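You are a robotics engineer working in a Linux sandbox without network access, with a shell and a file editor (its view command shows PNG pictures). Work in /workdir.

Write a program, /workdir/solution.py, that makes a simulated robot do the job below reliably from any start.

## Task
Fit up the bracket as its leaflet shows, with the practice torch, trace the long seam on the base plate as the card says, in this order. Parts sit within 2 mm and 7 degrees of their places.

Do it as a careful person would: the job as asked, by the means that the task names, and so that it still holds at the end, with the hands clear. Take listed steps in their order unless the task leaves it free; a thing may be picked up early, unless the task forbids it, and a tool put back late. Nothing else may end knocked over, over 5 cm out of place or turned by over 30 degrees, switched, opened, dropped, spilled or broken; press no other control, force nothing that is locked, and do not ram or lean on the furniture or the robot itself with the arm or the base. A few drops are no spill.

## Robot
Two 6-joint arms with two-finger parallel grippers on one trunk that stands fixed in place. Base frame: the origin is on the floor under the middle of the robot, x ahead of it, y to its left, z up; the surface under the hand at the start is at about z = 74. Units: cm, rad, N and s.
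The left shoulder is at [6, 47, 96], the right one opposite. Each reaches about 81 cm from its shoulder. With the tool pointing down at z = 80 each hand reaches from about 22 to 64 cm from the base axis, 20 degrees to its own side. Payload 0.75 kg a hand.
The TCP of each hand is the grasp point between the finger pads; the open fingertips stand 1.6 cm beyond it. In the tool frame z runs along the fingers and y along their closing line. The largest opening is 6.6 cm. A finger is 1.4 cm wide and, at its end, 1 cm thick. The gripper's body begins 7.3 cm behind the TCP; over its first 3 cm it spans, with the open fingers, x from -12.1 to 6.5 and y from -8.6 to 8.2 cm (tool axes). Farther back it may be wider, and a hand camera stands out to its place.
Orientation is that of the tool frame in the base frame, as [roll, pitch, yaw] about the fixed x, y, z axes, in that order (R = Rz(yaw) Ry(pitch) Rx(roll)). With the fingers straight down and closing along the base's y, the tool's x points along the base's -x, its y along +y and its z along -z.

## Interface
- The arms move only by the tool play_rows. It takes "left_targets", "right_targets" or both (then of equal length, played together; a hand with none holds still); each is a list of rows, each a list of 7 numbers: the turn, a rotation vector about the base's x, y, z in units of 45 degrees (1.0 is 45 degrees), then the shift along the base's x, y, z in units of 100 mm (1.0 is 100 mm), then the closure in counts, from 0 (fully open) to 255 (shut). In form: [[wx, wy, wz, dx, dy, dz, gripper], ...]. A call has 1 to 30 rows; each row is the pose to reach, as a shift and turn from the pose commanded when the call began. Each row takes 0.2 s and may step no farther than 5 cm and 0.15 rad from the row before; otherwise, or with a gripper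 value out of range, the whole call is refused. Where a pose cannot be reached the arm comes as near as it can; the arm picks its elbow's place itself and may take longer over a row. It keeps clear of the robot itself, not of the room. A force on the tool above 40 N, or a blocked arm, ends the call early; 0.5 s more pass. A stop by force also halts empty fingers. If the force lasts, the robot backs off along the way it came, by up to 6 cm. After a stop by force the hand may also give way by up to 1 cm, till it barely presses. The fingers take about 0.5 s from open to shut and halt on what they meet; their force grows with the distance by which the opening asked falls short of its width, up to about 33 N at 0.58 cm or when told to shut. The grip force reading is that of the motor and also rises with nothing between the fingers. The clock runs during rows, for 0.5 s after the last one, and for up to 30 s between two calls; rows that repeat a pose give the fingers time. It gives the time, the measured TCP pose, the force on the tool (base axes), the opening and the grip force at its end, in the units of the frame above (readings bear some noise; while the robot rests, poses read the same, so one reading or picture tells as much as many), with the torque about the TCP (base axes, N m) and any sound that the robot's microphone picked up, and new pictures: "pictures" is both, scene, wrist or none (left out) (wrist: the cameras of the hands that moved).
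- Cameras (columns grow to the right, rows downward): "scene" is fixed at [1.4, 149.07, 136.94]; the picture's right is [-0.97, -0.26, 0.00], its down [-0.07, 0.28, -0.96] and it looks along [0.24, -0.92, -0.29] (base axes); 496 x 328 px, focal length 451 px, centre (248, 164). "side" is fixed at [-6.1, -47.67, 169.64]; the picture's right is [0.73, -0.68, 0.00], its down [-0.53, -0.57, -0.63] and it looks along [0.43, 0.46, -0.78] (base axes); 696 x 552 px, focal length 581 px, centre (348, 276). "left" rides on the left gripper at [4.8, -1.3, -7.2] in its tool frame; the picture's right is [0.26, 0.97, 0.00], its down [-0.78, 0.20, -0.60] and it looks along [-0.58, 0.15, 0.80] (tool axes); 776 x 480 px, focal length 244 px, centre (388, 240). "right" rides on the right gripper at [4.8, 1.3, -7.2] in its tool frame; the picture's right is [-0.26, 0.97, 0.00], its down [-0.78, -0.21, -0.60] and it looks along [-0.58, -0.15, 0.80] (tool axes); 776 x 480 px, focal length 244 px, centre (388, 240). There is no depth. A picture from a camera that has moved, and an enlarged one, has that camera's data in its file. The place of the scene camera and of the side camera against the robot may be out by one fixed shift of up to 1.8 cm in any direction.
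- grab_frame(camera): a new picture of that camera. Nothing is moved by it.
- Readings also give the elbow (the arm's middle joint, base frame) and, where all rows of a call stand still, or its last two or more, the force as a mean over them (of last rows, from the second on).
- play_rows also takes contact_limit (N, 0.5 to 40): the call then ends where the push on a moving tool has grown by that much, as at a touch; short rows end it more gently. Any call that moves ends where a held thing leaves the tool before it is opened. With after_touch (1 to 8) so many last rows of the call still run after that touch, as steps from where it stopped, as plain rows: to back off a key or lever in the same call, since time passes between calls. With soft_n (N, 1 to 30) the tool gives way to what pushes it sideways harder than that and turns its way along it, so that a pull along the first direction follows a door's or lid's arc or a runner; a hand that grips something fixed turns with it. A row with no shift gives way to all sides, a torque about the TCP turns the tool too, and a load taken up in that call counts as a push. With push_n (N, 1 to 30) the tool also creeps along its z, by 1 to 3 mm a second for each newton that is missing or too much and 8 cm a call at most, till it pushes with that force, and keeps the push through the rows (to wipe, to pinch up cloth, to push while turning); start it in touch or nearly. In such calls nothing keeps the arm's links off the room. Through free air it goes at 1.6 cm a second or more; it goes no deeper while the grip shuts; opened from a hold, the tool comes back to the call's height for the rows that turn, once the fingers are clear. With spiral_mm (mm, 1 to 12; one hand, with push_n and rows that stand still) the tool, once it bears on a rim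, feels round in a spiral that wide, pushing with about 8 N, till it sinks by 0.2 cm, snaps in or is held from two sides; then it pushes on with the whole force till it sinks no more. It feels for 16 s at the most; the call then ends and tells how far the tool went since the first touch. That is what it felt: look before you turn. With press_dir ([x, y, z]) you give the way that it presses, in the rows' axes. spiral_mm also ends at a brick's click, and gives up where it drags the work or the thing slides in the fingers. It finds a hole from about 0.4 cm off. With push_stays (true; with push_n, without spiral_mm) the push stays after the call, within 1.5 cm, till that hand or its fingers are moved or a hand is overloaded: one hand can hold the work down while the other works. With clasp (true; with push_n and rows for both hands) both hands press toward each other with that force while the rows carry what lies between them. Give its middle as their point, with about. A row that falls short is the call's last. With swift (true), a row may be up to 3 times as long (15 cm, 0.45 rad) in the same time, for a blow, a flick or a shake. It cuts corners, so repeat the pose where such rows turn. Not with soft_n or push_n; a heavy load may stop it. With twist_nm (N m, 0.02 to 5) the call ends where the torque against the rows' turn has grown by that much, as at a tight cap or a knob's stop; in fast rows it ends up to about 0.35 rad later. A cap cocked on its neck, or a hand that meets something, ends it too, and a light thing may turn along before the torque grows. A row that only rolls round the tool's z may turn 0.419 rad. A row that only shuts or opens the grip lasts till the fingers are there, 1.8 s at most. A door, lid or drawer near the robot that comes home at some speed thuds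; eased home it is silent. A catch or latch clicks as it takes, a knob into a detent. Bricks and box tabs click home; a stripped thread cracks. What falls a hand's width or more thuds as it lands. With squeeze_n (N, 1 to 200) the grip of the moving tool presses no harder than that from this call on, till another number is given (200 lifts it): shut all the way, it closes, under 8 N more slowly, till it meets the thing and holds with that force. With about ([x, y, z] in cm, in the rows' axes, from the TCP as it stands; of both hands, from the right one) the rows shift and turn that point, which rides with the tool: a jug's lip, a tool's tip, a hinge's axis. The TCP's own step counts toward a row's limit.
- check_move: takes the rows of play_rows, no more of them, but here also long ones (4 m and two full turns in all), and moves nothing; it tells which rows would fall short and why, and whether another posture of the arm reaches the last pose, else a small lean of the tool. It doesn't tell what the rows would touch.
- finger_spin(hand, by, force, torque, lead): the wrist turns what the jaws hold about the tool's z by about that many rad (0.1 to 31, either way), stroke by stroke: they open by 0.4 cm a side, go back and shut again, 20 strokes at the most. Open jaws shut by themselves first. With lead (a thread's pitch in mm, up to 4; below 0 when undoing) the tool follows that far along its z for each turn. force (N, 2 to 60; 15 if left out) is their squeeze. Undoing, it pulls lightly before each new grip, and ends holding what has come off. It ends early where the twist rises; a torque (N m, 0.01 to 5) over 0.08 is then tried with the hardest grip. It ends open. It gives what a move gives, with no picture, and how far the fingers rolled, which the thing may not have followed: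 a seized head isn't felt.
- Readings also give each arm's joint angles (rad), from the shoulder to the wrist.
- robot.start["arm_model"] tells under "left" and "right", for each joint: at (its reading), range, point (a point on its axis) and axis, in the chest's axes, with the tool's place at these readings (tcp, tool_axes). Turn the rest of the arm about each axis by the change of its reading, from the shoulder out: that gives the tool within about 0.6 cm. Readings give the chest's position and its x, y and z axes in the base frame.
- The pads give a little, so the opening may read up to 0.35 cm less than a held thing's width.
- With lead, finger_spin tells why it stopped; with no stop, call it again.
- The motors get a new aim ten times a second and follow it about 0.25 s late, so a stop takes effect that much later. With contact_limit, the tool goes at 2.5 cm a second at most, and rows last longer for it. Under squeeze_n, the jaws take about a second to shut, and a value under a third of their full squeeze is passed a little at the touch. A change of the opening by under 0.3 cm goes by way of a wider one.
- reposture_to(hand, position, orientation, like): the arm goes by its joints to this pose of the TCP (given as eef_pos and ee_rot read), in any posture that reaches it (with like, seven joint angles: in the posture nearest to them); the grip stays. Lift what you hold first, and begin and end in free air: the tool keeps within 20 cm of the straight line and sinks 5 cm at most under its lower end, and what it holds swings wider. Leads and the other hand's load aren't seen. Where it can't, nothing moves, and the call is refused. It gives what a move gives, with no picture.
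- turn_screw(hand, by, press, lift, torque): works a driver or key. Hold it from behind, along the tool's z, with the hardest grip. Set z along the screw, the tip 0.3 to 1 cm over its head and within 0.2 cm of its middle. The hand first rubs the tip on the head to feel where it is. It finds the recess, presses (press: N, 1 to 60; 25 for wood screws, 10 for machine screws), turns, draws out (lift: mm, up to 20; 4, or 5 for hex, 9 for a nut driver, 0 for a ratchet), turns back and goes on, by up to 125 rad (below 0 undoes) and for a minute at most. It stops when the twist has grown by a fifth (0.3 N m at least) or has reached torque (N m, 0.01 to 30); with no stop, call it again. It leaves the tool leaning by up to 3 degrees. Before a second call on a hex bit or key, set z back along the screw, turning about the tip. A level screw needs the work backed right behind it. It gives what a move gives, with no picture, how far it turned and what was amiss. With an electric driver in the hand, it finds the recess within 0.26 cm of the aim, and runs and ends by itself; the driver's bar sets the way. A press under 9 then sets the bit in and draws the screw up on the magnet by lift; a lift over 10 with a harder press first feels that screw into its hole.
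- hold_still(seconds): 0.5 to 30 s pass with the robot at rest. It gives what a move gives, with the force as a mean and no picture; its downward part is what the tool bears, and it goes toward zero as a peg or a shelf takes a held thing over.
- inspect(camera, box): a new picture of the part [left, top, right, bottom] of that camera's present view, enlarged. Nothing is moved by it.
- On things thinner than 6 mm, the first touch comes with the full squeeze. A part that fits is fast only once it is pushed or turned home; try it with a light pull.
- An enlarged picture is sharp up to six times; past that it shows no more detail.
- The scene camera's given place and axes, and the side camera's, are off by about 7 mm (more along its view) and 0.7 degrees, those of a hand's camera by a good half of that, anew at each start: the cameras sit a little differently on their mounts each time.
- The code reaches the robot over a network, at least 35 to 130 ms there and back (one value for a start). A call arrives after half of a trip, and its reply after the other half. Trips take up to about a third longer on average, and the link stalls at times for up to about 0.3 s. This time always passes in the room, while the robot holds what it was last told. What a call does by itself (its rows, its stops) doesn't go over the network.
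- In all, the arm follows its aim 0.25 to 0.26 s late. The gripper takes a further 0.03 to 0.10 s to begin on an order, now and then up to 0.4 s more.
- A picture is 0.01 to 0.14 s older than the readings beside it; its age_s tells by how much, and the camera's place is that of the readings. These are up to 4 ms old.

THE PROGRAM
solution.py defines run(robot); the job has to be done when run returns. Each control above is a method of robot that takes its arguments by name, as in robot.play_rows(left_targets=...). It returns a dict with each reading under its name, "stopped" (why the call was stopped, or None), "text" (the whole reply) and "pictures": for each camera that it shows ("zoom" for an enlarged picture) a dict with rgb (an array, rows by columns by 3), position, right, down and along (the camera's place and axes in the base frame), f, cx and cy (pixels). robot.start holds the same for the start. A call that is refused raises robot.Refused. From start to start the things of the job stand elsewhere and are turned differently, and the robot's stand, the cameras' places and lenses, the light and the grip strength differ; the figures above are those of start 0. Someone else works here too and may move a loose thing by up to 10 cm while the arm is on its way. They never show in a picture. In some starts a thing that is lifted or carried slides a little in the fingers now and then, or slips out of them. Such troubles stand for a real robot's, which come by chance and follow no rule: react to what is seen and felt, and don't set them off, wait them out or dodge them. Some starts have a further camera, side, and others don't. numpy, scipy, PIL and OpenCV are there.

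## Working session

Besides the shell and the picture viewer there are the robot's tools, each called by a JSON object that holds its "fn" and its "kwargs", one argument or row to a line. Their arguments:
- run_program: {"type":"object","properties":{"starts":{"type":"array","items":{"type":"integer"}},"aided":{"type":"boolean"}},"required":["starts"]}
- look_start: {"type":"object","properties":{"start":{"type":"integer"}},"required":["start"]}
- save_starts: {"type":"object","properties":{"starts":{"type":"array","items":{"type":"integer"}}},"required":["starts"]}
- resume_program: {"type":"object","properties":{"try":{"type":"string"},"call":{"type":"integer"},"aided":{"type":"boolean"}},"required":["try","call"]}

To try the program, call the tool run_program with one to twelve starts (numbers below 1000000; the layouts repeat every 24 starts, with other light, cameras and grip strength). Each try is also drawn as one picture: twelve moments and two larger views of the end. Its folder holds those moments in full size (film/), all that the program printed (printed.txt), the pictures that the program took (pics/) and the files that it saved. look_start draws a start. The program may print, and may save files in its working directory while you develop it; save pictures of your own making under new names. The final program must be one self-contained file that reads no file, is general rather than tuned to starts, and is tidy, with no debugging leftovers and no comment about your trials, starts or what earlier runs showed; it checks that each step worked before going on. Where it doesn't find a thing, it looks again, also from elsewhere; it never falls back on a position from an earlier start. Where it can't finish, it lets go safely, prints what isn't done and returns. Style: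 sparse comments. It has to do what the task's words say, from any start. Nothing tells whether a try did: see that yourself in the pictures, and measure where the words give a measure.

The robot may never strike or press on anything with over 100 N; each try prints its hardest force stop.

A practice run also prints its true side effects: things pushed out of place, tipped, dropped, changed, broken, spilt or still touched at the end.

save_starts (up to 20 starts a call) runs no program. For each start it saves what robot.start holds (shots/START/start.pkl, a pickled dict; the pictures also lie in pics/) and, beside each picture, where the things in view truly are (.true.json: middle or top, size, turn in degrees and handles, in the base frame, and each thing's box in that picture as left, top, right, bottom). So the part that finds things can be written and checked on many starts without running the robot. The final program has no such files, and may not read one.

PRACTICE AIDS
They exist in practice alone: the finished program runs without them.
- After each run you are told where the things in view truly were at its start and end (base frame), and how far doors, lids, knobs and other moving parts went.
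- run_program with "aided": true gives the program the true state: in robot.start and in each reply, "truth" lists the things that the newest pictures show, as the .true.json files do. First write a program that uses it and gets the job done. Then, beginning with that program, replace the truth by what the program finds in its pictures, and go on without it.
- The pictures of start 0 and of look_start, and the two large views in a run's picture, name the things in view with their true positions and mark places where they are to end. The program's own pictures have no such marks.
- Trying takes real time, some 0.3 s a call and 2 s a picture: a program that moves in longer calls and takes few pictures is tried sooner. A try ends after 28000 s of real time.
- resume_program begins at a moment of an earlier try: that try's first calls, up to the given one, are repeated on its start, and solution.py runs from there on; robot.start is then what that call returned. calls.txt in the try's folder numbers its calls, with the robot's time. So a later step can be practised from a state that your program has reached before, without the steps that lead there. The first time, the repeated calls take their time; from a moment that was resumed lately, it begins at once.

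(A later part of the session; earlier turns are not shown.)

View /tmp/a.png

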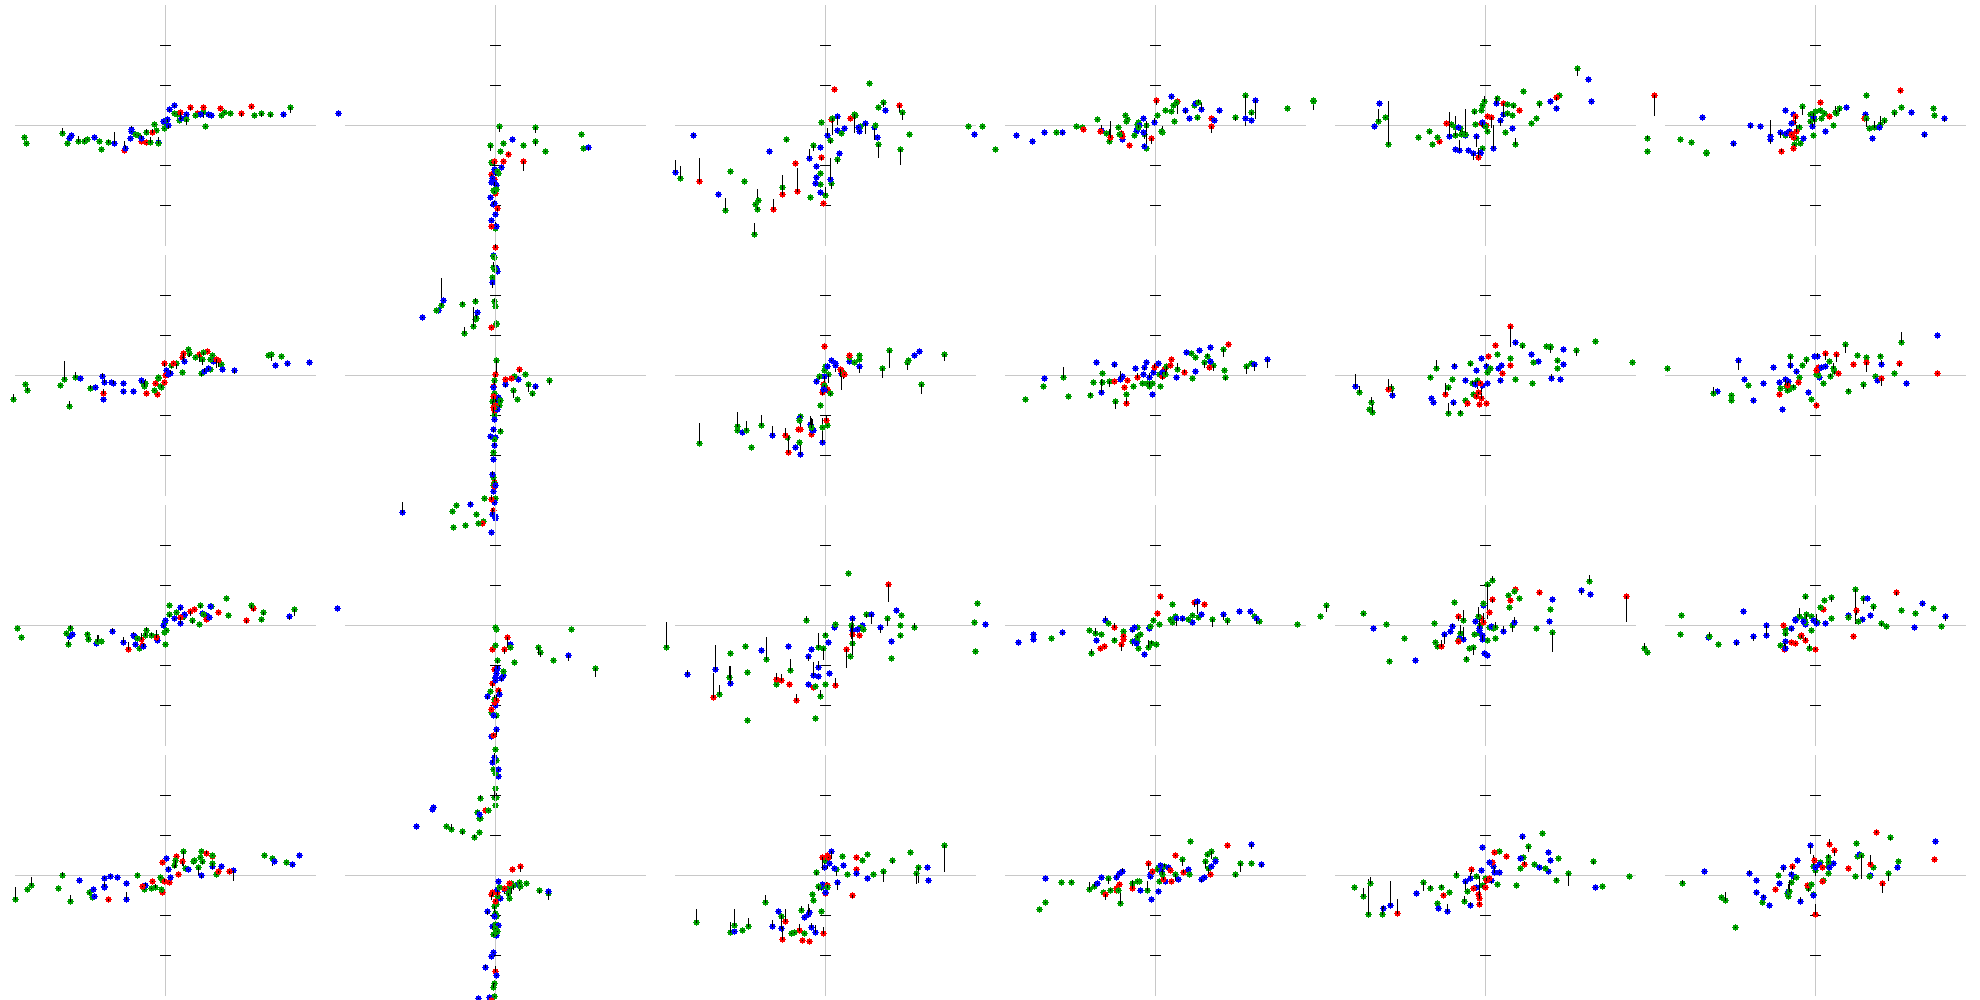

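```bash
cd /workdir && wc -l src/*.py *.py && cat src/a_geom.py
```

```text
  157 src/a_geom.py
  100 src/b_models.py
   66 src/c_arm.py
   57 src/d_belief.py
  192 src/e_vision.py
   39 src/x_base.py
   37 dims.py
   13 dv.py
  341 solution.py
   42 t1.py
   60 t2.py
   34 t3.py
   17 t4.py
   26 t5.py
   12 t6.py
   21 tools.py
 1214 total
"""Fits up the bracket in its jig, then traces the long seam with the practice torch."""
import itertools

import cv2
import numpy as np
from scipy.linalg import block_diag
from scipy.spatial import ConvexHull
from scipy.spatial.transform import Rotation

HANDS = ('left', 'right')
TABLE = 74.0
EX, EY, EZ = np.eye(3)
norm = np.linalg.norm
rad = np.radians


class Trouble(Exception):
    """A step did not work."""


# ---------------------------------------------------------------- geometry

def unit(v):
    v = np.asarray(v, float)
    return v / np.maximum(norm(v, axis=-1, keepdims=True), 1e-12)


def skew(v):
    return np.array([[0, -v[2], v[1]], [v[2], 0, -v[0]], [-v[1], v[0], 0]])


def rot(v):
    angle = norm(v)
    if angle < 1e-9:
        return np.eye(3)
    k = skew(np.asarray(v) / angle)
    return np.eye(3) + np.sin(angle) * k + (1 - np.cos(angle)) * k @ k


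def rotvec(R):
    return Rotation.from_matrix(R).as_rotvec()


def turn_onto(a, b):
    axis = np.cross(a, b)
    return rot(unit(axis) * np.arctan2(norm(axis), np.dot(a, b)))


def pose(p=(0, 0, 0), R=np.eye(3)):
    T = np.eye(4)
    T[:3, :3], T[:3, 3] = R, p
    return T


def spun(axis, angle):
    return pose(R=rot(axis * angle))


def inv(T):
    return pose(-T[:3, :3].T @ T[:3, 3], T[:3, :3].T)


def apply(T, points):
    return np.asarray(points, float) @ T[:3, :3].T + T[:3, 3]


def shifted(T, step):
    return pose(T[:3, 3] + step, T[:3, :3])


def nudge(twist):
    return pose(twist[3:], rot(twist[:3]))


def adjoint(T):
    A = np.zeros((6, 6))
    A[:3, :3] = A[3:, 3:] = T[:3, :3]
    A[3:, :3] = skew(T[:3, 3]) @ T[:3, :3]
    return A


def gap(A, B):
    """Distance and angle between two poses."""
    cos = (np.trace(A[:3, :3].T @ B[:3, :3]) - 1) / 2
    return norm(A[:3, 3] - B[:3, 3]), np.arccos(np.clip(cos, -1, 1))


def between(A, B, count):
    """Poses on the straight way from A (left out) to B."""
    share = np.arange(1, count + 1)[:, None] / count
    T = np.tile(np.eye(4), (count, 1, 1))
    T[:, :3, :3] = Rotation.from_rotvec(share * rotvec(B[:3, :3] @ A[:3, :3].T)).as_matrix() @ A[:3, :3]
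    T[:, :3, 3] = A[:3, 3] + share * (B[:3, 3] - A[:3, 3])
    return T


def tool_axes(along, closing):
    z = unit(along)
    x = unit(np.cross(closing, z))
    return np.stack([x, np.cross(z, x), z], 1)


def block(xs, ys, zs):
    return np.array(list(itertools.product(xs, ys, zs)), float)


def ring(centre, axis, radius, count=20):
    R = turn_onto(EZ, unit(axis))
    a = np.arange(count) * 2 * np.pi / count
    return np.asarray(centre) + radius * np.stack([np.cos(a), np.sin(a)], 1) @ R[:, :2].T


def rod(a, b, ra, rb=None, count=20):
    axis = np.subtract(b, a)
    return np.vstack([ring(a, axis, ra, count), ring(b, axis, rb or ra, count)])


def oblong(x0, x1, y0, y1, z):
    return np.array([[x0, y0, z], [x1, y0, z], [x1, y1, z], [x0, y1, z]], float)


def slab(outline, thickness=0.5):
    return np.array([[x, side * thickness / 2, z] for x, z in outline for side in (-1, 1)])


class Shape:
    """Convex solids, which hide and collide, and points on the edges that pictures show."""

    def __init__(self, pitch=0.1):
        self.pitch, self.planes, self.corners = pitch, [], []
        self.marks = np.zeros((0, 15))

    def edge(self, a, b, n1, n2, smooth=False, slop=0.02, tint=0):
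        count = max(1, int(norm(b - a) / self.pitch))
        at = a + (np.arange(count)[:, None] + 0.5) / count * (b - a)
        rest = np.tile(np.r_[unit(b - a), n1, n2, smooth, slop, tint], (count, 1))
        self.marks = np.vstack([self.marks, np.hstack([at, rest])])
        return self

    def solid(self, points, slop=0.02, tint=0, smooth=False):
        hull = ConvexHull(points)
        first = np.unique(hull.equations.round(5) + 0.0, axis=0, return_index=True)[1]
        self.planes.append(hull.equations[first])
        self.corners.append(points[hull.vertices])
        normals = hull.equations[:, :3]
        for i, others in enumerate(hull.neighbors if slop else []):
            for k, j in enumerate(others):
                cos = normals[i] @ normals[j]
                if i < j and cos < 0.9999:
                    a, b = points[np.delete(hull.simplices[i], k)]
                    self.edge(a, b, normals[i], normals[j], smooth or cos > 0.5, slop, tint)
        return self

    def outline(self, points, normal, slop=0.02):
        for a, b in zip(points, np.roll(points, 1, 0)):
            self.edge(a, b, normal, normal, slop=slop)
        return self
```

```bash
cd /workdir && cat src/b_models.py src/c_arm.py src/d_belief.py
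```

```text
# ---------------------------------------------------------------- the things, in their own frames (cm)

RED, BLUE, TEAL, COPPER, YELLOW, CREAM = range(1, 7)
BLOCK_TOP = 2.8
PIN_HOLES = (-9.7, 9.7)
SLOTS = [(-6.11, -5.5, -1.46, 0.25), (-4.66, -2.15, 1.29, 1.9), (1.35, 3.86, 1.29, 1.9), (6.83, 7.44, -1.86, 0.85)]
NOZZLE = unit([0, 1, -1])
TIP = np.array([0, 17.5, -7.4])


def jig_shape():
    s = Shape()
    s.solid(np.vstack([block((-13.47, 13.47), (-5.46, 5.46), (0, 0.9)), oblong(-13.37, 13.37, -5.38, 5.38, 1)]), 0.06, BLUE)
    s.outline(oblong(-5, 5, -5.2, -3.8, 1), EZ, 0.03)
    for k in (-1, 1):
        s.solid(block((8.4 * k, 11.8 * k), (-3.7, 3.7), (1, BLOCK_TOP)))
        s.outline(ring([9.7 * k, 0, BLOCK_TOP], EZ, 0.48), EZ)
        profile = [(0, 0), (0.65, 0), (0.65, 0.78), (0.31, 0.78), (0, 0.38)]
        s.solid(np.array([[(11.08 + a) * k, y, BLOCK_TOP + z] for a, z in profile for y in (-1.2, 1.2)]), 0.04)
        for side in (-1, 1):
            s.solid(np.array([[x * k, (2.98 + a) * side, BLOCK_TOP + z] for a, z in profile for x in (9.2, 10.8)]), 0.04)
    return s


def board_shape():
    s = Shape(0.15).solid(block((-12, 12), (-14.5, 14.5), (0, 1.2)), 0.04, CREAM)
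    for k in (-1, 1):
        s.solid(block((8.0 * k, 9.0 * k), (-13.0, -6.0), (1.2, 2.4)), 0.04)
        s.solid(rod([9.5 * k, 1.5, 1.2], [9.5 * k, 1.5, 3.4], 0.9), 0.04)
        s.outline(ring([9.5 * k, 1.5, 3.4], EZ, 0.47), EZ, 0.04)
    return s


def base_shape():
    s = Shape().solid(block((-11, 11), (-2.9, 2.9), (-0.3, 0.3)))
    for k in (-1, 1):
        for slot in SLOTS:
            s.outline(oblong(*slot, 0.3 * k), EZ * k)
        for x in PIN_HOLES:
            s.outline(ring([x, 0, 0.3 * k], EZ, 0.48), EZ * k)
    return s


def plate_shape(outline, tabs):
    s = Shape().solid(slab(outline))
    for a, b in tabs:
        foot = block((a + 0.12, b - 0.12), (-0.15, 0.15), (-0.6,))
        s.solid(np.vstack([block((a, b), (-0.25, 0.25), (0, -0.35)), foot]), 0.04)
    return s


def pin_shape():
    s = Shape(0.05).solid(np.vstack([rod([0, 0, 0], [0, 0, 2.25], 0.89), ring([0, 0, 2.4], EZ, 0.8)]), 0.03, RED)
    return s.solid(np.vstack([rod([0, 0, 0], [0, 0, -1.85], 0.4), ring([0, 0, -2], EZ, 0.28)]), 0.03)


def torch_shape():
    s = Shape()
    ball = unit(np.array([v for v in itertools.product((-1, 0, 1), repeat=3) if any(v)]))
    s.solid((block((-1, 1), (-5.5, 5.5), (-1, 1))[:, None] + 0.5 * ball).reshape(-1, 3), 0.04, TEAL, smooth=True)
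    s.solid(rod([0, -6, 0], [0, -8.4, 0], 1.35, 1.1), 0.06)
    s.solid(rod([0, 6, 0], [0, 7.1, 0], 1.0), None)
    neck = [(7.1, 0), (9.0, 0), (9.9, -0.15), (10.8, -0.7), (12.2, -2.1)]
    for (y0, z0), (y1, z1) in zip(neck, neck[1:]):
        s.solid(rod([0, y0, z0], [0, y1, z1], 0.6), 0.06, smooth=True)
    back = [TIP - NOZZLE * d for d in (7.5, 3.5, 1.5)]
    s.solid(np.vstack([rod(back[0], back[1], 0.9), ring(back[2], NOZZLE, 0.66)]), 0.03, COPPER)
    return s.solid(np.vstack([rod(back[2], TIP - NOZZLE * 0.12, 0.17), ring(TIP, NOZZLE, 0.08)]), 0.02, YELLOW, True)


def finger_shape(side):
    """A finger, with its pad in the plane y = 0."""
    p = np.array([[0.94, -0.01, 1.47], [-0.04, -0.03, 1.43], [-2.165, 0.56, -4.5], [1.67, 0.44, -2.5],
                  [0.305, 0.17, -0.285], [-1.19, 0.575, -4.5], [0.74, 0.395, -2.5], [0.91, 0.14, 1.55],
                  [1.72, 1.9, -2.5], [-0.04, 0.14, 1.5], [-2.6, 0.7, -5.8], [-2.6, 2.6, -5.8], [1.9, 0.6, -3.5],
                  [1.9, 2.3, -3.5]]) * [1, side, 1]
    s = Shape()
    for a, b in ((0, 1), (1, 2), (0, 3), (4, 5), (4, 6)):
        s.edge(p[a], p[b], -EY * side, -EY * side)
    s.edge(p[7], p[8], EX, EX)
    return s, Shape().solid(p, None).solid(KNUCKLE * [1, side, 1], None)


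KNUCKLE = np.array([[x, y, z] for x, z in ((1.8, -3.3), (2.65, -4.6), (2.7, -5.5), (2.3, -6.3), (1.6, -7.3), (-2.6, -7.3),
                                           (-2.6, -5.5)) for y in (0.65, 2.6)])
FINGERS = {side: finger_shape(side) for side in (-1, 1)}
GUSSET = [(-1.85, 0), (1.85, 0), (1.85, 5.15), (0.83, 5.15), (-1.85, 1.4)]
END_PLATE = [(-2.6, 0), (2.6, 0), (2.6, 6.6), (-0.07, 6.6), (-2.6, 3.4)]
WEB = [(-7.2, 0), (7.2, 0), (7.2, 6), (-7.2, 6)]
SHAPES = {
    'jig': jig_shape(), 'board': board_shape(), 'base': base_shape(), 'pin': pin_shape(), 'torch': torch_shape(),
    'web': plate_shape(WEB, [(-4.2, -1.8), (1.8, 4.2)]),
    'gusset': plate_shape(GUSSET, [(-0.8, 0.8)]),
    'end': plate_shape(END_PLATE, [(-1.8, 0.8)]),
}
ACROSS = rot(EZ * np.pi / 2)
ON_BOARD = {'base': pose([0, -9.5, 2.7]), 'web': pose([0, 12, 1.2]),
            'gusset': pose([-3.2, 1.5, 1.2], ACROSS), 'end': pose([3.2, 2.0, 1.2], ACROSS)}


# ---------------------------------------------------------------- the arms

SHOULDER = {'left': np.array([6, 47, 96.0]), 'right': np.array([6, -47, 96.0])}
JOINT_SIGN = {'left': np.array([-1, 1, 1, -1, 1, -1]), 'right': np.ones(6)}
LINKS = np.array([[0, 0, 0], [5.95, 0, 30], [0, 0, 20], [0, 0, 10], [0, 0, 10.47], [0, 0, 9.51]])
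AXES = (2, 1, 1, 2, 1, 2)
LOW = np.array([-3.05, -1.81, 0.2, -3.05, -1.83, -3.05])
HIGH = np.array([3.05, 1.22, 3.1, 3.05, 2.19, 3.05])


def other(hand):
    return HANDS[hand == 'left']


def spin(axis, angles):
    R = np.zeros(np.shape(angles) + (3, 3))
    i, j = (axis + 1) % 3, (axis + 2) % 3
    R[..., axis, axis] = 1
    R[..., i, i] = R[..., j, j] = np.cos(angles)
    R[..., j, i] = np.sin(angles)
    R[..., i, j] = -np.sin(angles)
    return R


def chain(hand, q):
    """For joint angles (..., 6): the tool's pose, and each joint's place and axis."""
    q = np.asarray(q, float)
    R, p = np.eye(3), np.broadcast_to(SHOULDER[hand], q.shape[:-1] + (3,))
    places, axes = [], []
    for j, axis in enumerate(AXES):
        R = R @ spin(axis, q[..., j])
        places.append(p)
        axes.append(R[..., axis])
        p = p + R @ LINKS[j]
    T = np.zeros(q.shape[:-1] + (4, 4))
    T[..., :3, :3], T[..., :3, 3], T[..., 3, 3] = R, p, 1
    return T, np.stack(places, -2), np.stack(axes, -2)


def tool_at(hand, q):
    return chain(hand, q)[0]


def joints_for(hand, T, flip=False):
    """Joint angles for tool poses (..., 4, 4); NaN where the arm is too short."""
    upper, fore, crook = norm(LINKS[1]), 30.0, np.arctan2(LINKS[1, 0], LINKS[1, 2])
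    w = T[..., :3, 3] - T[..., :3, 2] * LINKS[4:, 2].sum() - SHOULDER[hand]
    cos = ((w ** 2).sum(-1) - upper ** 2 - fore ** 2) / (2 * upper * fore)
    bend = np.arccos(np.where(abs(cos) <= 1, cos, np.nan))
    waist = np.arctan2(w[..., 1], w[..., 0])
    lean = np.arctan2(norm(w[..., :2], axis=-1), w[..., 2]) - np.arctan2(fore * np.sin(bend), upper + fore * cos)
    M = np.swapaxes(spin(2, waist) @ spin(1, lean + bend), -1, -2) @ T[..., :3, :3]
    k = np.where(flip, -1, 1)
    return np.stack([waist, lean - crook, bend + crook, np.arctan2(k * M[..., 1, 2], k * M[..., 0, 2]),
                     k * np.arccos(np.clip(M[..., 2, 2], -1, 1)), np.arctan2(k * M[..., 2, 1], -k * M[..., 2, 0])], -1)


def joints_near(hand, T, q):
    a, b = joints_for(hand, T), joints_for(hand, T, True)
    return np.where((norm(a - q, axis=-1) <= norm(b - q, axis=-1))[..., None], a, b)


def in_range(q, spare=0.06):
    return ((q > LOW + spare) & (q < HIGH - spare)).all(-1)


# ---------------------------------------------------------------- what is known, and how well

class Belief:
    """A Kalman filter over a tree of frames. Each frame's error is a twist in its own axes."""

    def __init__(self):
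        self.parent, self.local, self.span = {}, {}, {}
        self.P = np.zeros((0, 0))

    def claim(self, name, size):
        if name not in self.span:
            self.span[name] = slice(len(self.P), len(self.P) + size)
            self.P = np.pad(self.P, (0, size))
        span = self.span[name]
        self.P[span] = self.P[:, span] = 0
        return span

    def put(self, name, parent, T, turn, shift):
        """Start a frame afresh; its spreads are given along the parent's axes."""
        self.claim(name, 6)
        self.parent[name], self.local[name] = parent, T
        self.loosen(name, turn, shift, T[:3, :3].T)

    def loosen(self, name, turn, shift, axes=np.eye(3)):
        A = np.kron(np.eye(2), axes) * np.r_[np.broadcast_to(turn, 3), np.broadcast_to(shift, 3)]
        self.P[self.span[name], self.span[name]] += A @ A.T

    def frame(self, name, step=None):
        """The pose of a frame, and the base-frame twist that each error gives it."""
        if name is None:
            return np.eye(4), np.zeros((6, len(self.P)))
        T, J = self.frame(self.parent[name], step)
        T = T @ self.local[name]
        if name in self.span:
            if step is not None:
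                T = T @ nudge(step[self.span[name]])
            J[:, self.span[name]] += adjoint(T)
        return T, J

    def where(self, name, seen_from=None):
        return inv(self.frame(seen_from)[0]) @ self.frame(name)[0]

    def relative(self, name, seen_from, step=None):
        (A, JA), (B, JB) = self.frame(seen_from, step), self.frame(name, step)
        return inv(A) @ B, adjoint(inv(B)) @ (JB - JA)

    def gain(self, H, info):
        PH = self.P @ H.T
        return PH @ np.linalg.solve(np.eye(len(H)) + info @ H @ PH, np.eye(len(H)))

    def accept(self, step, H, info):
        self.P -= self.gain(H, info) @ info @ H @ self.P
        self.P = (self.P + self.P.T) / 2
        for name, span in self.span.items():
            self.local[name] = self.local[name] @ nudge(step[span])
```

```bash
cd /workdir && cat src/e_vision.py dv.py tools.py src/x_base.py
```

```text
# ---------------------------------------------------------------- pictures

def ramp(x, lo, hi):
    return np.clip((x - lo) / (hi - lo), 0, 1)


def tint_of(rgb, tint):
    """How much each pixel looks like that paint, from 0 to 1."""
    r, g, b = np.moveaxis(np.log(rgb + 4.0), -1, 0)
    if tint == RED:
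        return ramp(r - g, 0.6, 1.2) * ramp(g - b, 0.6, 0.35) * ramp(r, 3.2, 3.6)
    if tint == BLUE:
        return ramp(b - r, 0.05, 0.45) * ramp(b - g, 0.04, 0.16)
    if tint == TEAL:
        return ramp(g - r, 0.05, 0.45) * ramp(b - g, 0.25, 0.12)
    if tint == COPPER:
        return ramp(r - g, 0.38, 0.6) * ramp(g - b, 0.2, 0.4)
    if tint == YELLOW:
        return ramp(g - b, 0.65, 1.1) * ramp(r - g, 0.5, 0.35)
    return ramp(r - b, 0.55, 0.35) * ramp(r - b, -0.05, 0.05) * ramp(g, 4.3, 4.7)


class Picture:
    def __init__(self, camera, data):
        self.camera, self.rgb, self.f = camera, data['rgb'], data['f']
        self.centre = np.array([data['cx'], data['cy']]) - 0.5
        self.size = np.array(self.rgb.shape[1::-1])
        axes = np.array([data['right'], data['down'], data['along']], float).T
        self.given = pose(data['position'], Rotation.from_matrix(axes).as_matrix())
        self.blurs = {}

    def blurred(self, scale):
        if scale not in self.blurs:
            self.blurs[scale] = cv2.GaussianBlur(self.rgb.astype('f4'), (0, 0), 0.6 * scale)
        return self.blurs[scale]

    def pixels(self, points):
        return points[..., :2] / np.maximum(points[..., 2:], 1e-3) * self.f + self.centre

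    def rays(self, pixels):
        return np.concatenate([(pixels - self.centre) / self.f, np.ones(np.shape(pixels)[:-1] + (1,))], -1)

    def shows(self, points, border=3):
        uv = self.pixels(points)
        return (points[..., 2] > 2) & ((uv > border) & (uv < self.size - border)).all(-1)


def hidden(points, shape, T, margin):
    """Which points (camera axes) lie behind the shape at T, grown by the margin."""
    back = inv(T)
    eye, ends = back[:3, 3], apply(back, points)
    result = np.zeros(len(points), bool)
    for planes in shape.planes:
        start = planes[:, :3] @ eye + planes[:, 3] - margin
        slope = (ends - eye) @ planes[:, :3].T
        t = -start / np.where(abs(slope) < 1e-9, 1e-9, slope)
        enter = np.where(slope < 0, t, 0).max(1)
        result |= np.maximum(enter, 0) < np.where(slope >= 0, t, 1).min(1).clip(max=1)
    return result


def edges_in_view(picture, shape, T, blockers, most=350):
    marks = shape.marks
    view = unit(inv(T)[:3, 3] - marks[:, :3])
    a, b = (marks[:, 6:9] * view).sum(1), (marks[:, 9:12] * view).sum(1)
    rim = (a > 0) != (b > 0)
    keep = np.where(marks[:, 12] > 0, rim, np.maximum(a, b) > 0.1) & picture.shows(apply(T, marks[:, :3]))
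    marks = np.c_[marks, rim][keep]
    length = norm(picture.pixels(apply(T, marks[:, :3] + marks[:, 3:6] * shape.pitch))
                  - picture.pixels(apply(T, marks[:, :3])), axis=1)
    spacing = max(3, length.sum() / most)
    marks = marks[np.diff(np.cumsum(np.r_[spacing / 2, length]) // spacing) > 0]
    for blocker in [(shape, T, -0.015)] + blockers:
        marks = marks[~hidden(apply(T, marks[:, :3]), *blocker)]
    return marks


def project_edges(picture, marks, T):
    """Pixels of edge points, the edges' outward normals, their depths, and how a twist moves them along those."""
    points = apply(T, marks[:, :3])
    uv = picture.pixels(points)
    along = unit(picture.pixels(points + 0.01 * marks[:, 3:6] @ T[:3, :3].T) - uv)
    across = along[:, ::-1] * [1, -1]
    pull = np.c_[across, -(across * points[:, :2]).sum(1) / points[:, 2]] * picture.f / points[:, 2:] @ T[:3, :3]
    side = np.where((pull * (marks[:, 6:9] + marks[:, 9:12])).sum(1) < 0, -1, 1)[:, None]
    return uv, across * side, points[:, 2], np.hstack([np.cross(marks[:, :3], pull), pull]) * side


def edge_peaks(picture, marks, uv, across, scale, reach):
    """How edge-like the picture is at steps across each edge, and the peaks' exact offsets."""
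    steps = np.arange(-reach - 2, reach + 3)
    along = across[:, ::-1] * [1, -1]
    profile = 0
    for k in (-2, -1, 0, 1, 2):
        at = (uv + along * k * (0.4 + 0.6 * scale))[:, None] + steps[:, None] * scale * across[:, None]
        profile = profile + cv2.remap(picture.blurred(scale), at.astype('f4'), None, cv2.INTER_LINEAR,
                                      borderMode=cv2.BORDER_REPLICATE) / 5
    rise = profile[:, 2:] - profile[:, :-2]
    height = norm(rise, axis=-1)
    contrast = norm(rise / (profile[:, 1:-1] + 30), axis=-1)
    strength = contrast ** 2 / (contrast ** 2 + 0.09 ** 2)
    for tint in np.unique(marks[:, 14]):
        rows = (marks[:, 14] == tint) & (marks[:, 15] > 0)
        if tint and rows.any():
            paint = cv2.blur(tint_of(profile[rows], tint), (3, 1))
            paint = np.pad(paint, ((0, 0), (2, 2)), 'edge')
            drop = ramp(paint[:, :-6] - paint[:, 6:], 0, 0.6)
            strength[rows] *= 0.35 + 0.65 * drop if tint in (RED, TEAL, BLUE) else 0.7 + 0.3 * drop
    before, mid, after = height[:, :-2], height[:, 1:-1], height[:, 2:]
    peak = (mid >= before) & (mid > after)
    exact = (before - after) / np.minimum(2 * (before + after - 2 * mid), -1e-6)
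    return strength[:, 1:-1] * peak, (steps[2:-2] + exact * peak) * scale


def spread_of(peaks, width):
    radius = int(2.5 * width) + 1
    padded = np.pad(peaks, ((0, 0), (radius, radius)))
    return np.max([padded[:, radius + k:padded.shape[1] - radius + k] * np.exp(-0.5 * (k / width) ** 2)
                   for k in range(-radius, radius + 1)], 0)


def best_twist(peaks, slopes, mean, cov, rng, count=1200):
    """Annealed search, within the prior, for the twists that lay most edge points on edges."""
    values, vectors = np.linalg.eigh(cov)
    root = vectors * np.sqrt(values.clip(1e-14))
    values, vectors = np.linalg.eigh((slopes @ root).T @ (slopes @ root) / len(slopes))
    values, root = values[-12:].clip(1e-9), root @ vectors[:, -12:]
    gains, offset = (slopes @ root).astype('f4'), (slopes @ mean).astype('f4')
    reach, rows = peaks.shape[1] // 2, np.arange(len(peaks))
    crowd = rng.normal(size=(count * 3, len(values))) * 1.2
    for width in (4, 4, 3, 3, 2.2, 1.6, 1.2, 0.9):
        table = np.pad(spread_of(peaks, width), ((0, 0), (1, 1)), constant_values=0.1)
        table -= 0.6 * cv2.blur(table, (int(width) * 8 + 9, 1))
        at = np.rint(crowd.astype('f4') @ gains.T + offset).astype(int).clip(-reach - 1, reach + 1) + reach + 1
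        score = table[rows, at].mean(1) - 0.004 * (crowd ** 2).sum(1)
        elite = crowd[np.argsort(-score)[:40]]
        jitter = rng.normal(size=(count, len(values))) * np.minimum(0.4, 0.35 * width / np.sqrt(values))
        crowd = np.vstack([elite, elite[rng.integers(40, size=count)] + jitter])
    return mean + root @ elite[0]


def fit(belief, picture, shapes, blockers, rng):
    """Lay the shapes' edges on the picture. Gives the share of each that lies on edges, and the filter's update."""
    eye = picture.camera + ' camera'
    step = np.zeros(len(belief.P))
    window, update, shares = None, None, {}
    for _ in range(7):
        views = {name: belief.relative(name, eye, step) for name in shapes}
        screens = blockers(step)
        seen = {name: edges_in_view(picture, shapes[name], T, [b for n, b in screens if n != name])
                for name, (T, _) in views.items()}
        seen = {name: marks for name, marks in seen.items() if len(marks) >= 10}
        if not seen:
            return {}, None
        parts = [project_edges(picture, marks, views[name][0]) for name, marks in seen.items()]
        marks, H = np.vstack(list(seen.values())), np.vstack([views[name][1] for name in seen])
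        uv, across, depth = (np.concatenate([part[k] for part in parts]) for k in range(3))
        slopes = block_diag(*[part[3] for part in parts])
        counts = [len(m) for m in seen.values()]
        cov = H @ belief.P @ H.T
        if window is None:
            window = 3 * np.percentile(np.sqrt(((slopes @ cov) * slopes).sum(1)), 85) + 3
        scale = int(np.clip(np.ceil(window / 30), 1, 8))
        peaks, offsets = edge_peaks(picture, marks, uv, across, scale, int(min(window / scale, 45)) + 3)
        twist = np.zeros(len(H))
        if window > 5:
            mean = -H @ step
            if update is not None:
                near = slopes.T @ slopes / len(marks) * len(seen) / (window / 3) ** 2
                mean, cov = twist, np.linalg.solve(np.eye(len(H)) + cov @ near, cov)
            some = slice(None, None, len(marks) // 400 + 1)
            twist = best_twist(peaks[some], slopes[some] / scale, mean, (cov + cov.T) / 2, rng)
        noise = np.hypot(0.4 * scale, marks[:, 13] * picture.f / depth)
        independent = np.repeat([min(0.3, 20 / count) for count in counts], counts)
        rows = np.arange(len(marks))
        for slack in (2.5, 2, 1.5, 1.5):
            width = slack * np.maximum(noise, 0.7 * scale)
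            votes = peaks * np.exp(-0.5 * ((offsets - (slopes @ twist)[:, None]) / width[:, None]) ** 2)
            best = votes.argmax(1)
            weight = votes[rows, best] * independent / noise ** 2
            info = slopes.T @ (slopes * weight[:, None])
            total = belief.gain(H, info) @ (slopes.T @ (weight * offsets[rows, best]) + info @ H @ step)
            twist = H @ (total - step)
        step, update = total, (total, H, info)
        shares = {name: (v.mean(), len(v)) for name, v in zip(seen, np.split(votes.max(1), np.cumsum(counts)))}
        moved = abs(slopes @ twist).mean()
        if window <= 5 and moved < 0.3:
            break
        window = max(4 * scale, 0.25 * moved)
    return shares, update
import glob,os
from tools import *
np.set_printoptions(precision=2,suppress=True,linewidth=170)
def source(upto='z'): return ''.join(open(f).read() for f in sorted(glob.glob('/workdir/src/[a-w]_*.py')) if os.path.basename(f)[0]<=upto)
for _f in sorted(glob.glob('/workdir/src/[a-w]_*.py')): exec(compile(open(_f).read(),_f,'exec'))
def draw(picture,items,blockers=[],im=None):
    im=picture.rgb.copy() if im is None else im
    for shape,T,col in items:
        m=edges_in_view(picture,shape,T,[b for b in blockers if b[1] is not T],1500)
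        for u in picture.pixels(apply(T,m[:,:3])): cv2.circle(im,tuple(int(round(a*16)) for a in u),10,col,-1,cv2.LINE_AA,4)
    return im
def readT(r,h): return pose(r[h+'_eef_pos'],Rotation.from_euler('xyz',r[h+'_ee_rot']).as_matrix())
def readq(r,h): return np.delete(r[h+'_joint angles'],2)*JOINT_SIGN[h]
import json,pickle,glob,numpy as np,cv2
def truth(s):
    T={}
    out=[]
    for f in sorted(glob.glob(f'/workdir/shots/{s}/pics/*.true.json')):
        for t in json.load(open(f))['things']:
            key=(t['name'],tuple(t['centre']))
            if key not in T:
                T[key]=t; out.append(t)
    return out
def start(s): return pickle.load(open(f'/workdir/shots/{s}/start.pkl','rb'))
def sheet(ims,cols,name,scale=1,labels=None):
    h=max(i.shape[0] for i in ims);w=max(i.shape[1] for i in ims)
    rows=(len(ims)+cols-1)//cols
    S=np.zeros((rows*h,cols*w,3),np.uint8)
    for k,i in enumerate(ims):
        i=np.ascontiguousarray(i)
        if labels: cv2.putText(i,str(labels[k]),(5,25),0,0.8,(255,255,0),2)
        S[k//cols*h:k//cols*h+i.shape[0],k%cols*w:k%cols*w+i.shape[1]]=i
    if scale!=1: S=cv2.resize(S,None,fx=scale,fy=scale,interpolation=cv2.INTER_AREA if scale<1 else cv2.INTER_CUBIC)
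    cv2.imwrite(name,S[...,::-1])
import numpy as np, cv2, pickle
from scipy.spatial.transform import Rotation as Ro
def pose(p=(0,0,0),R=None):
    T=np.eye(4);T[:3,3]=p
    if R is not None:T[:3,:3]=R
    return T
def rotv(v): return Ro.from_rotvec(v).as_matrix()
def logR(R): return Ro.from_matrix(R).as_rotvec()
DOWN=np.diag([-1.,1,-1])
def tool(yaw=0,pitch=0,roll=0):
    d=np.radians
    return rotv([0,0,d(yaw)])@rotv([0,-d(pitch),0])@rotv([d(roll),0,0])@DOWN
class X:
    def __init__(s,robot):
        s.r=robot;s.last=robot.start;s.log=[]
        s.cmd={h:s.read(h) for h in ('left','right')};s.g={'left':0,'right':0}
    def read(s,h): return pose(s.last[h+'_eef_pos'],Ro.from_euler('xyz',s.last[h+'_ee_rot']).as_matrix())
    def go(s,h,p,R,g=None,step=2.5,**kw):
        if g is not None:s.g[h]=g
        while True:
            C=s.cmd[h];d=np.array(p)-C[:3,3];w=logR(R@C[:3,:3].T)
            n=int(max(np.linalg.norm(d)/step,np.linalg.norm(w)/0.12))+1
            m=min(n,27)
            rows=[list(np.r_[w*k/n/(np.pi/4),d*k/n/10,s.g[h]]) for k in range(1,m+1)]
            rows+=[rows[-1]]*3
            s.last=s.r.play_rows(**{h+'_targets':rows},**kw)
            s.cmd[h]=pose(C[:3,3]+d*m/n,rotv(w*m/n)@C[:3,:3])
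            if s.last['stopped']: print('stopped',s.last['stopped']);return
            if m==n:return
    def shot(s,cam,tag='',box=None,P=None,z=3):
        if P is not None:
            p=s.full;v=np.array(P)-p['position'];u=np.array([v@p['right'],v@p['down']])/(v@p['along'])*p['f']+[p['cx'],p['cy']]
            H,W=p['rgb'].shape[:2];hw=np.array([W,H])/z/2;u=np.clip(u,hw,[W,H]-hw)
            box=[int(x) for x in np.r_[u-hw,u+hw]]
        r=s.r.inspect(camera=cam,box=box) if box is not None else s.r.grab_frame(camera=cam)
        p=list(r['pictures'].values())[0]
        if box is None:s.full=p
        s.log.append(dict(cam=cam,tag=tag,pic=p,box=box,read={k:v for k,v in s.last.items() if k not in('pictures','text')},cmd=dict(s.cmd)))
    def save(s): pickle.dump(s.log,open('log.pkl','wb'))
```

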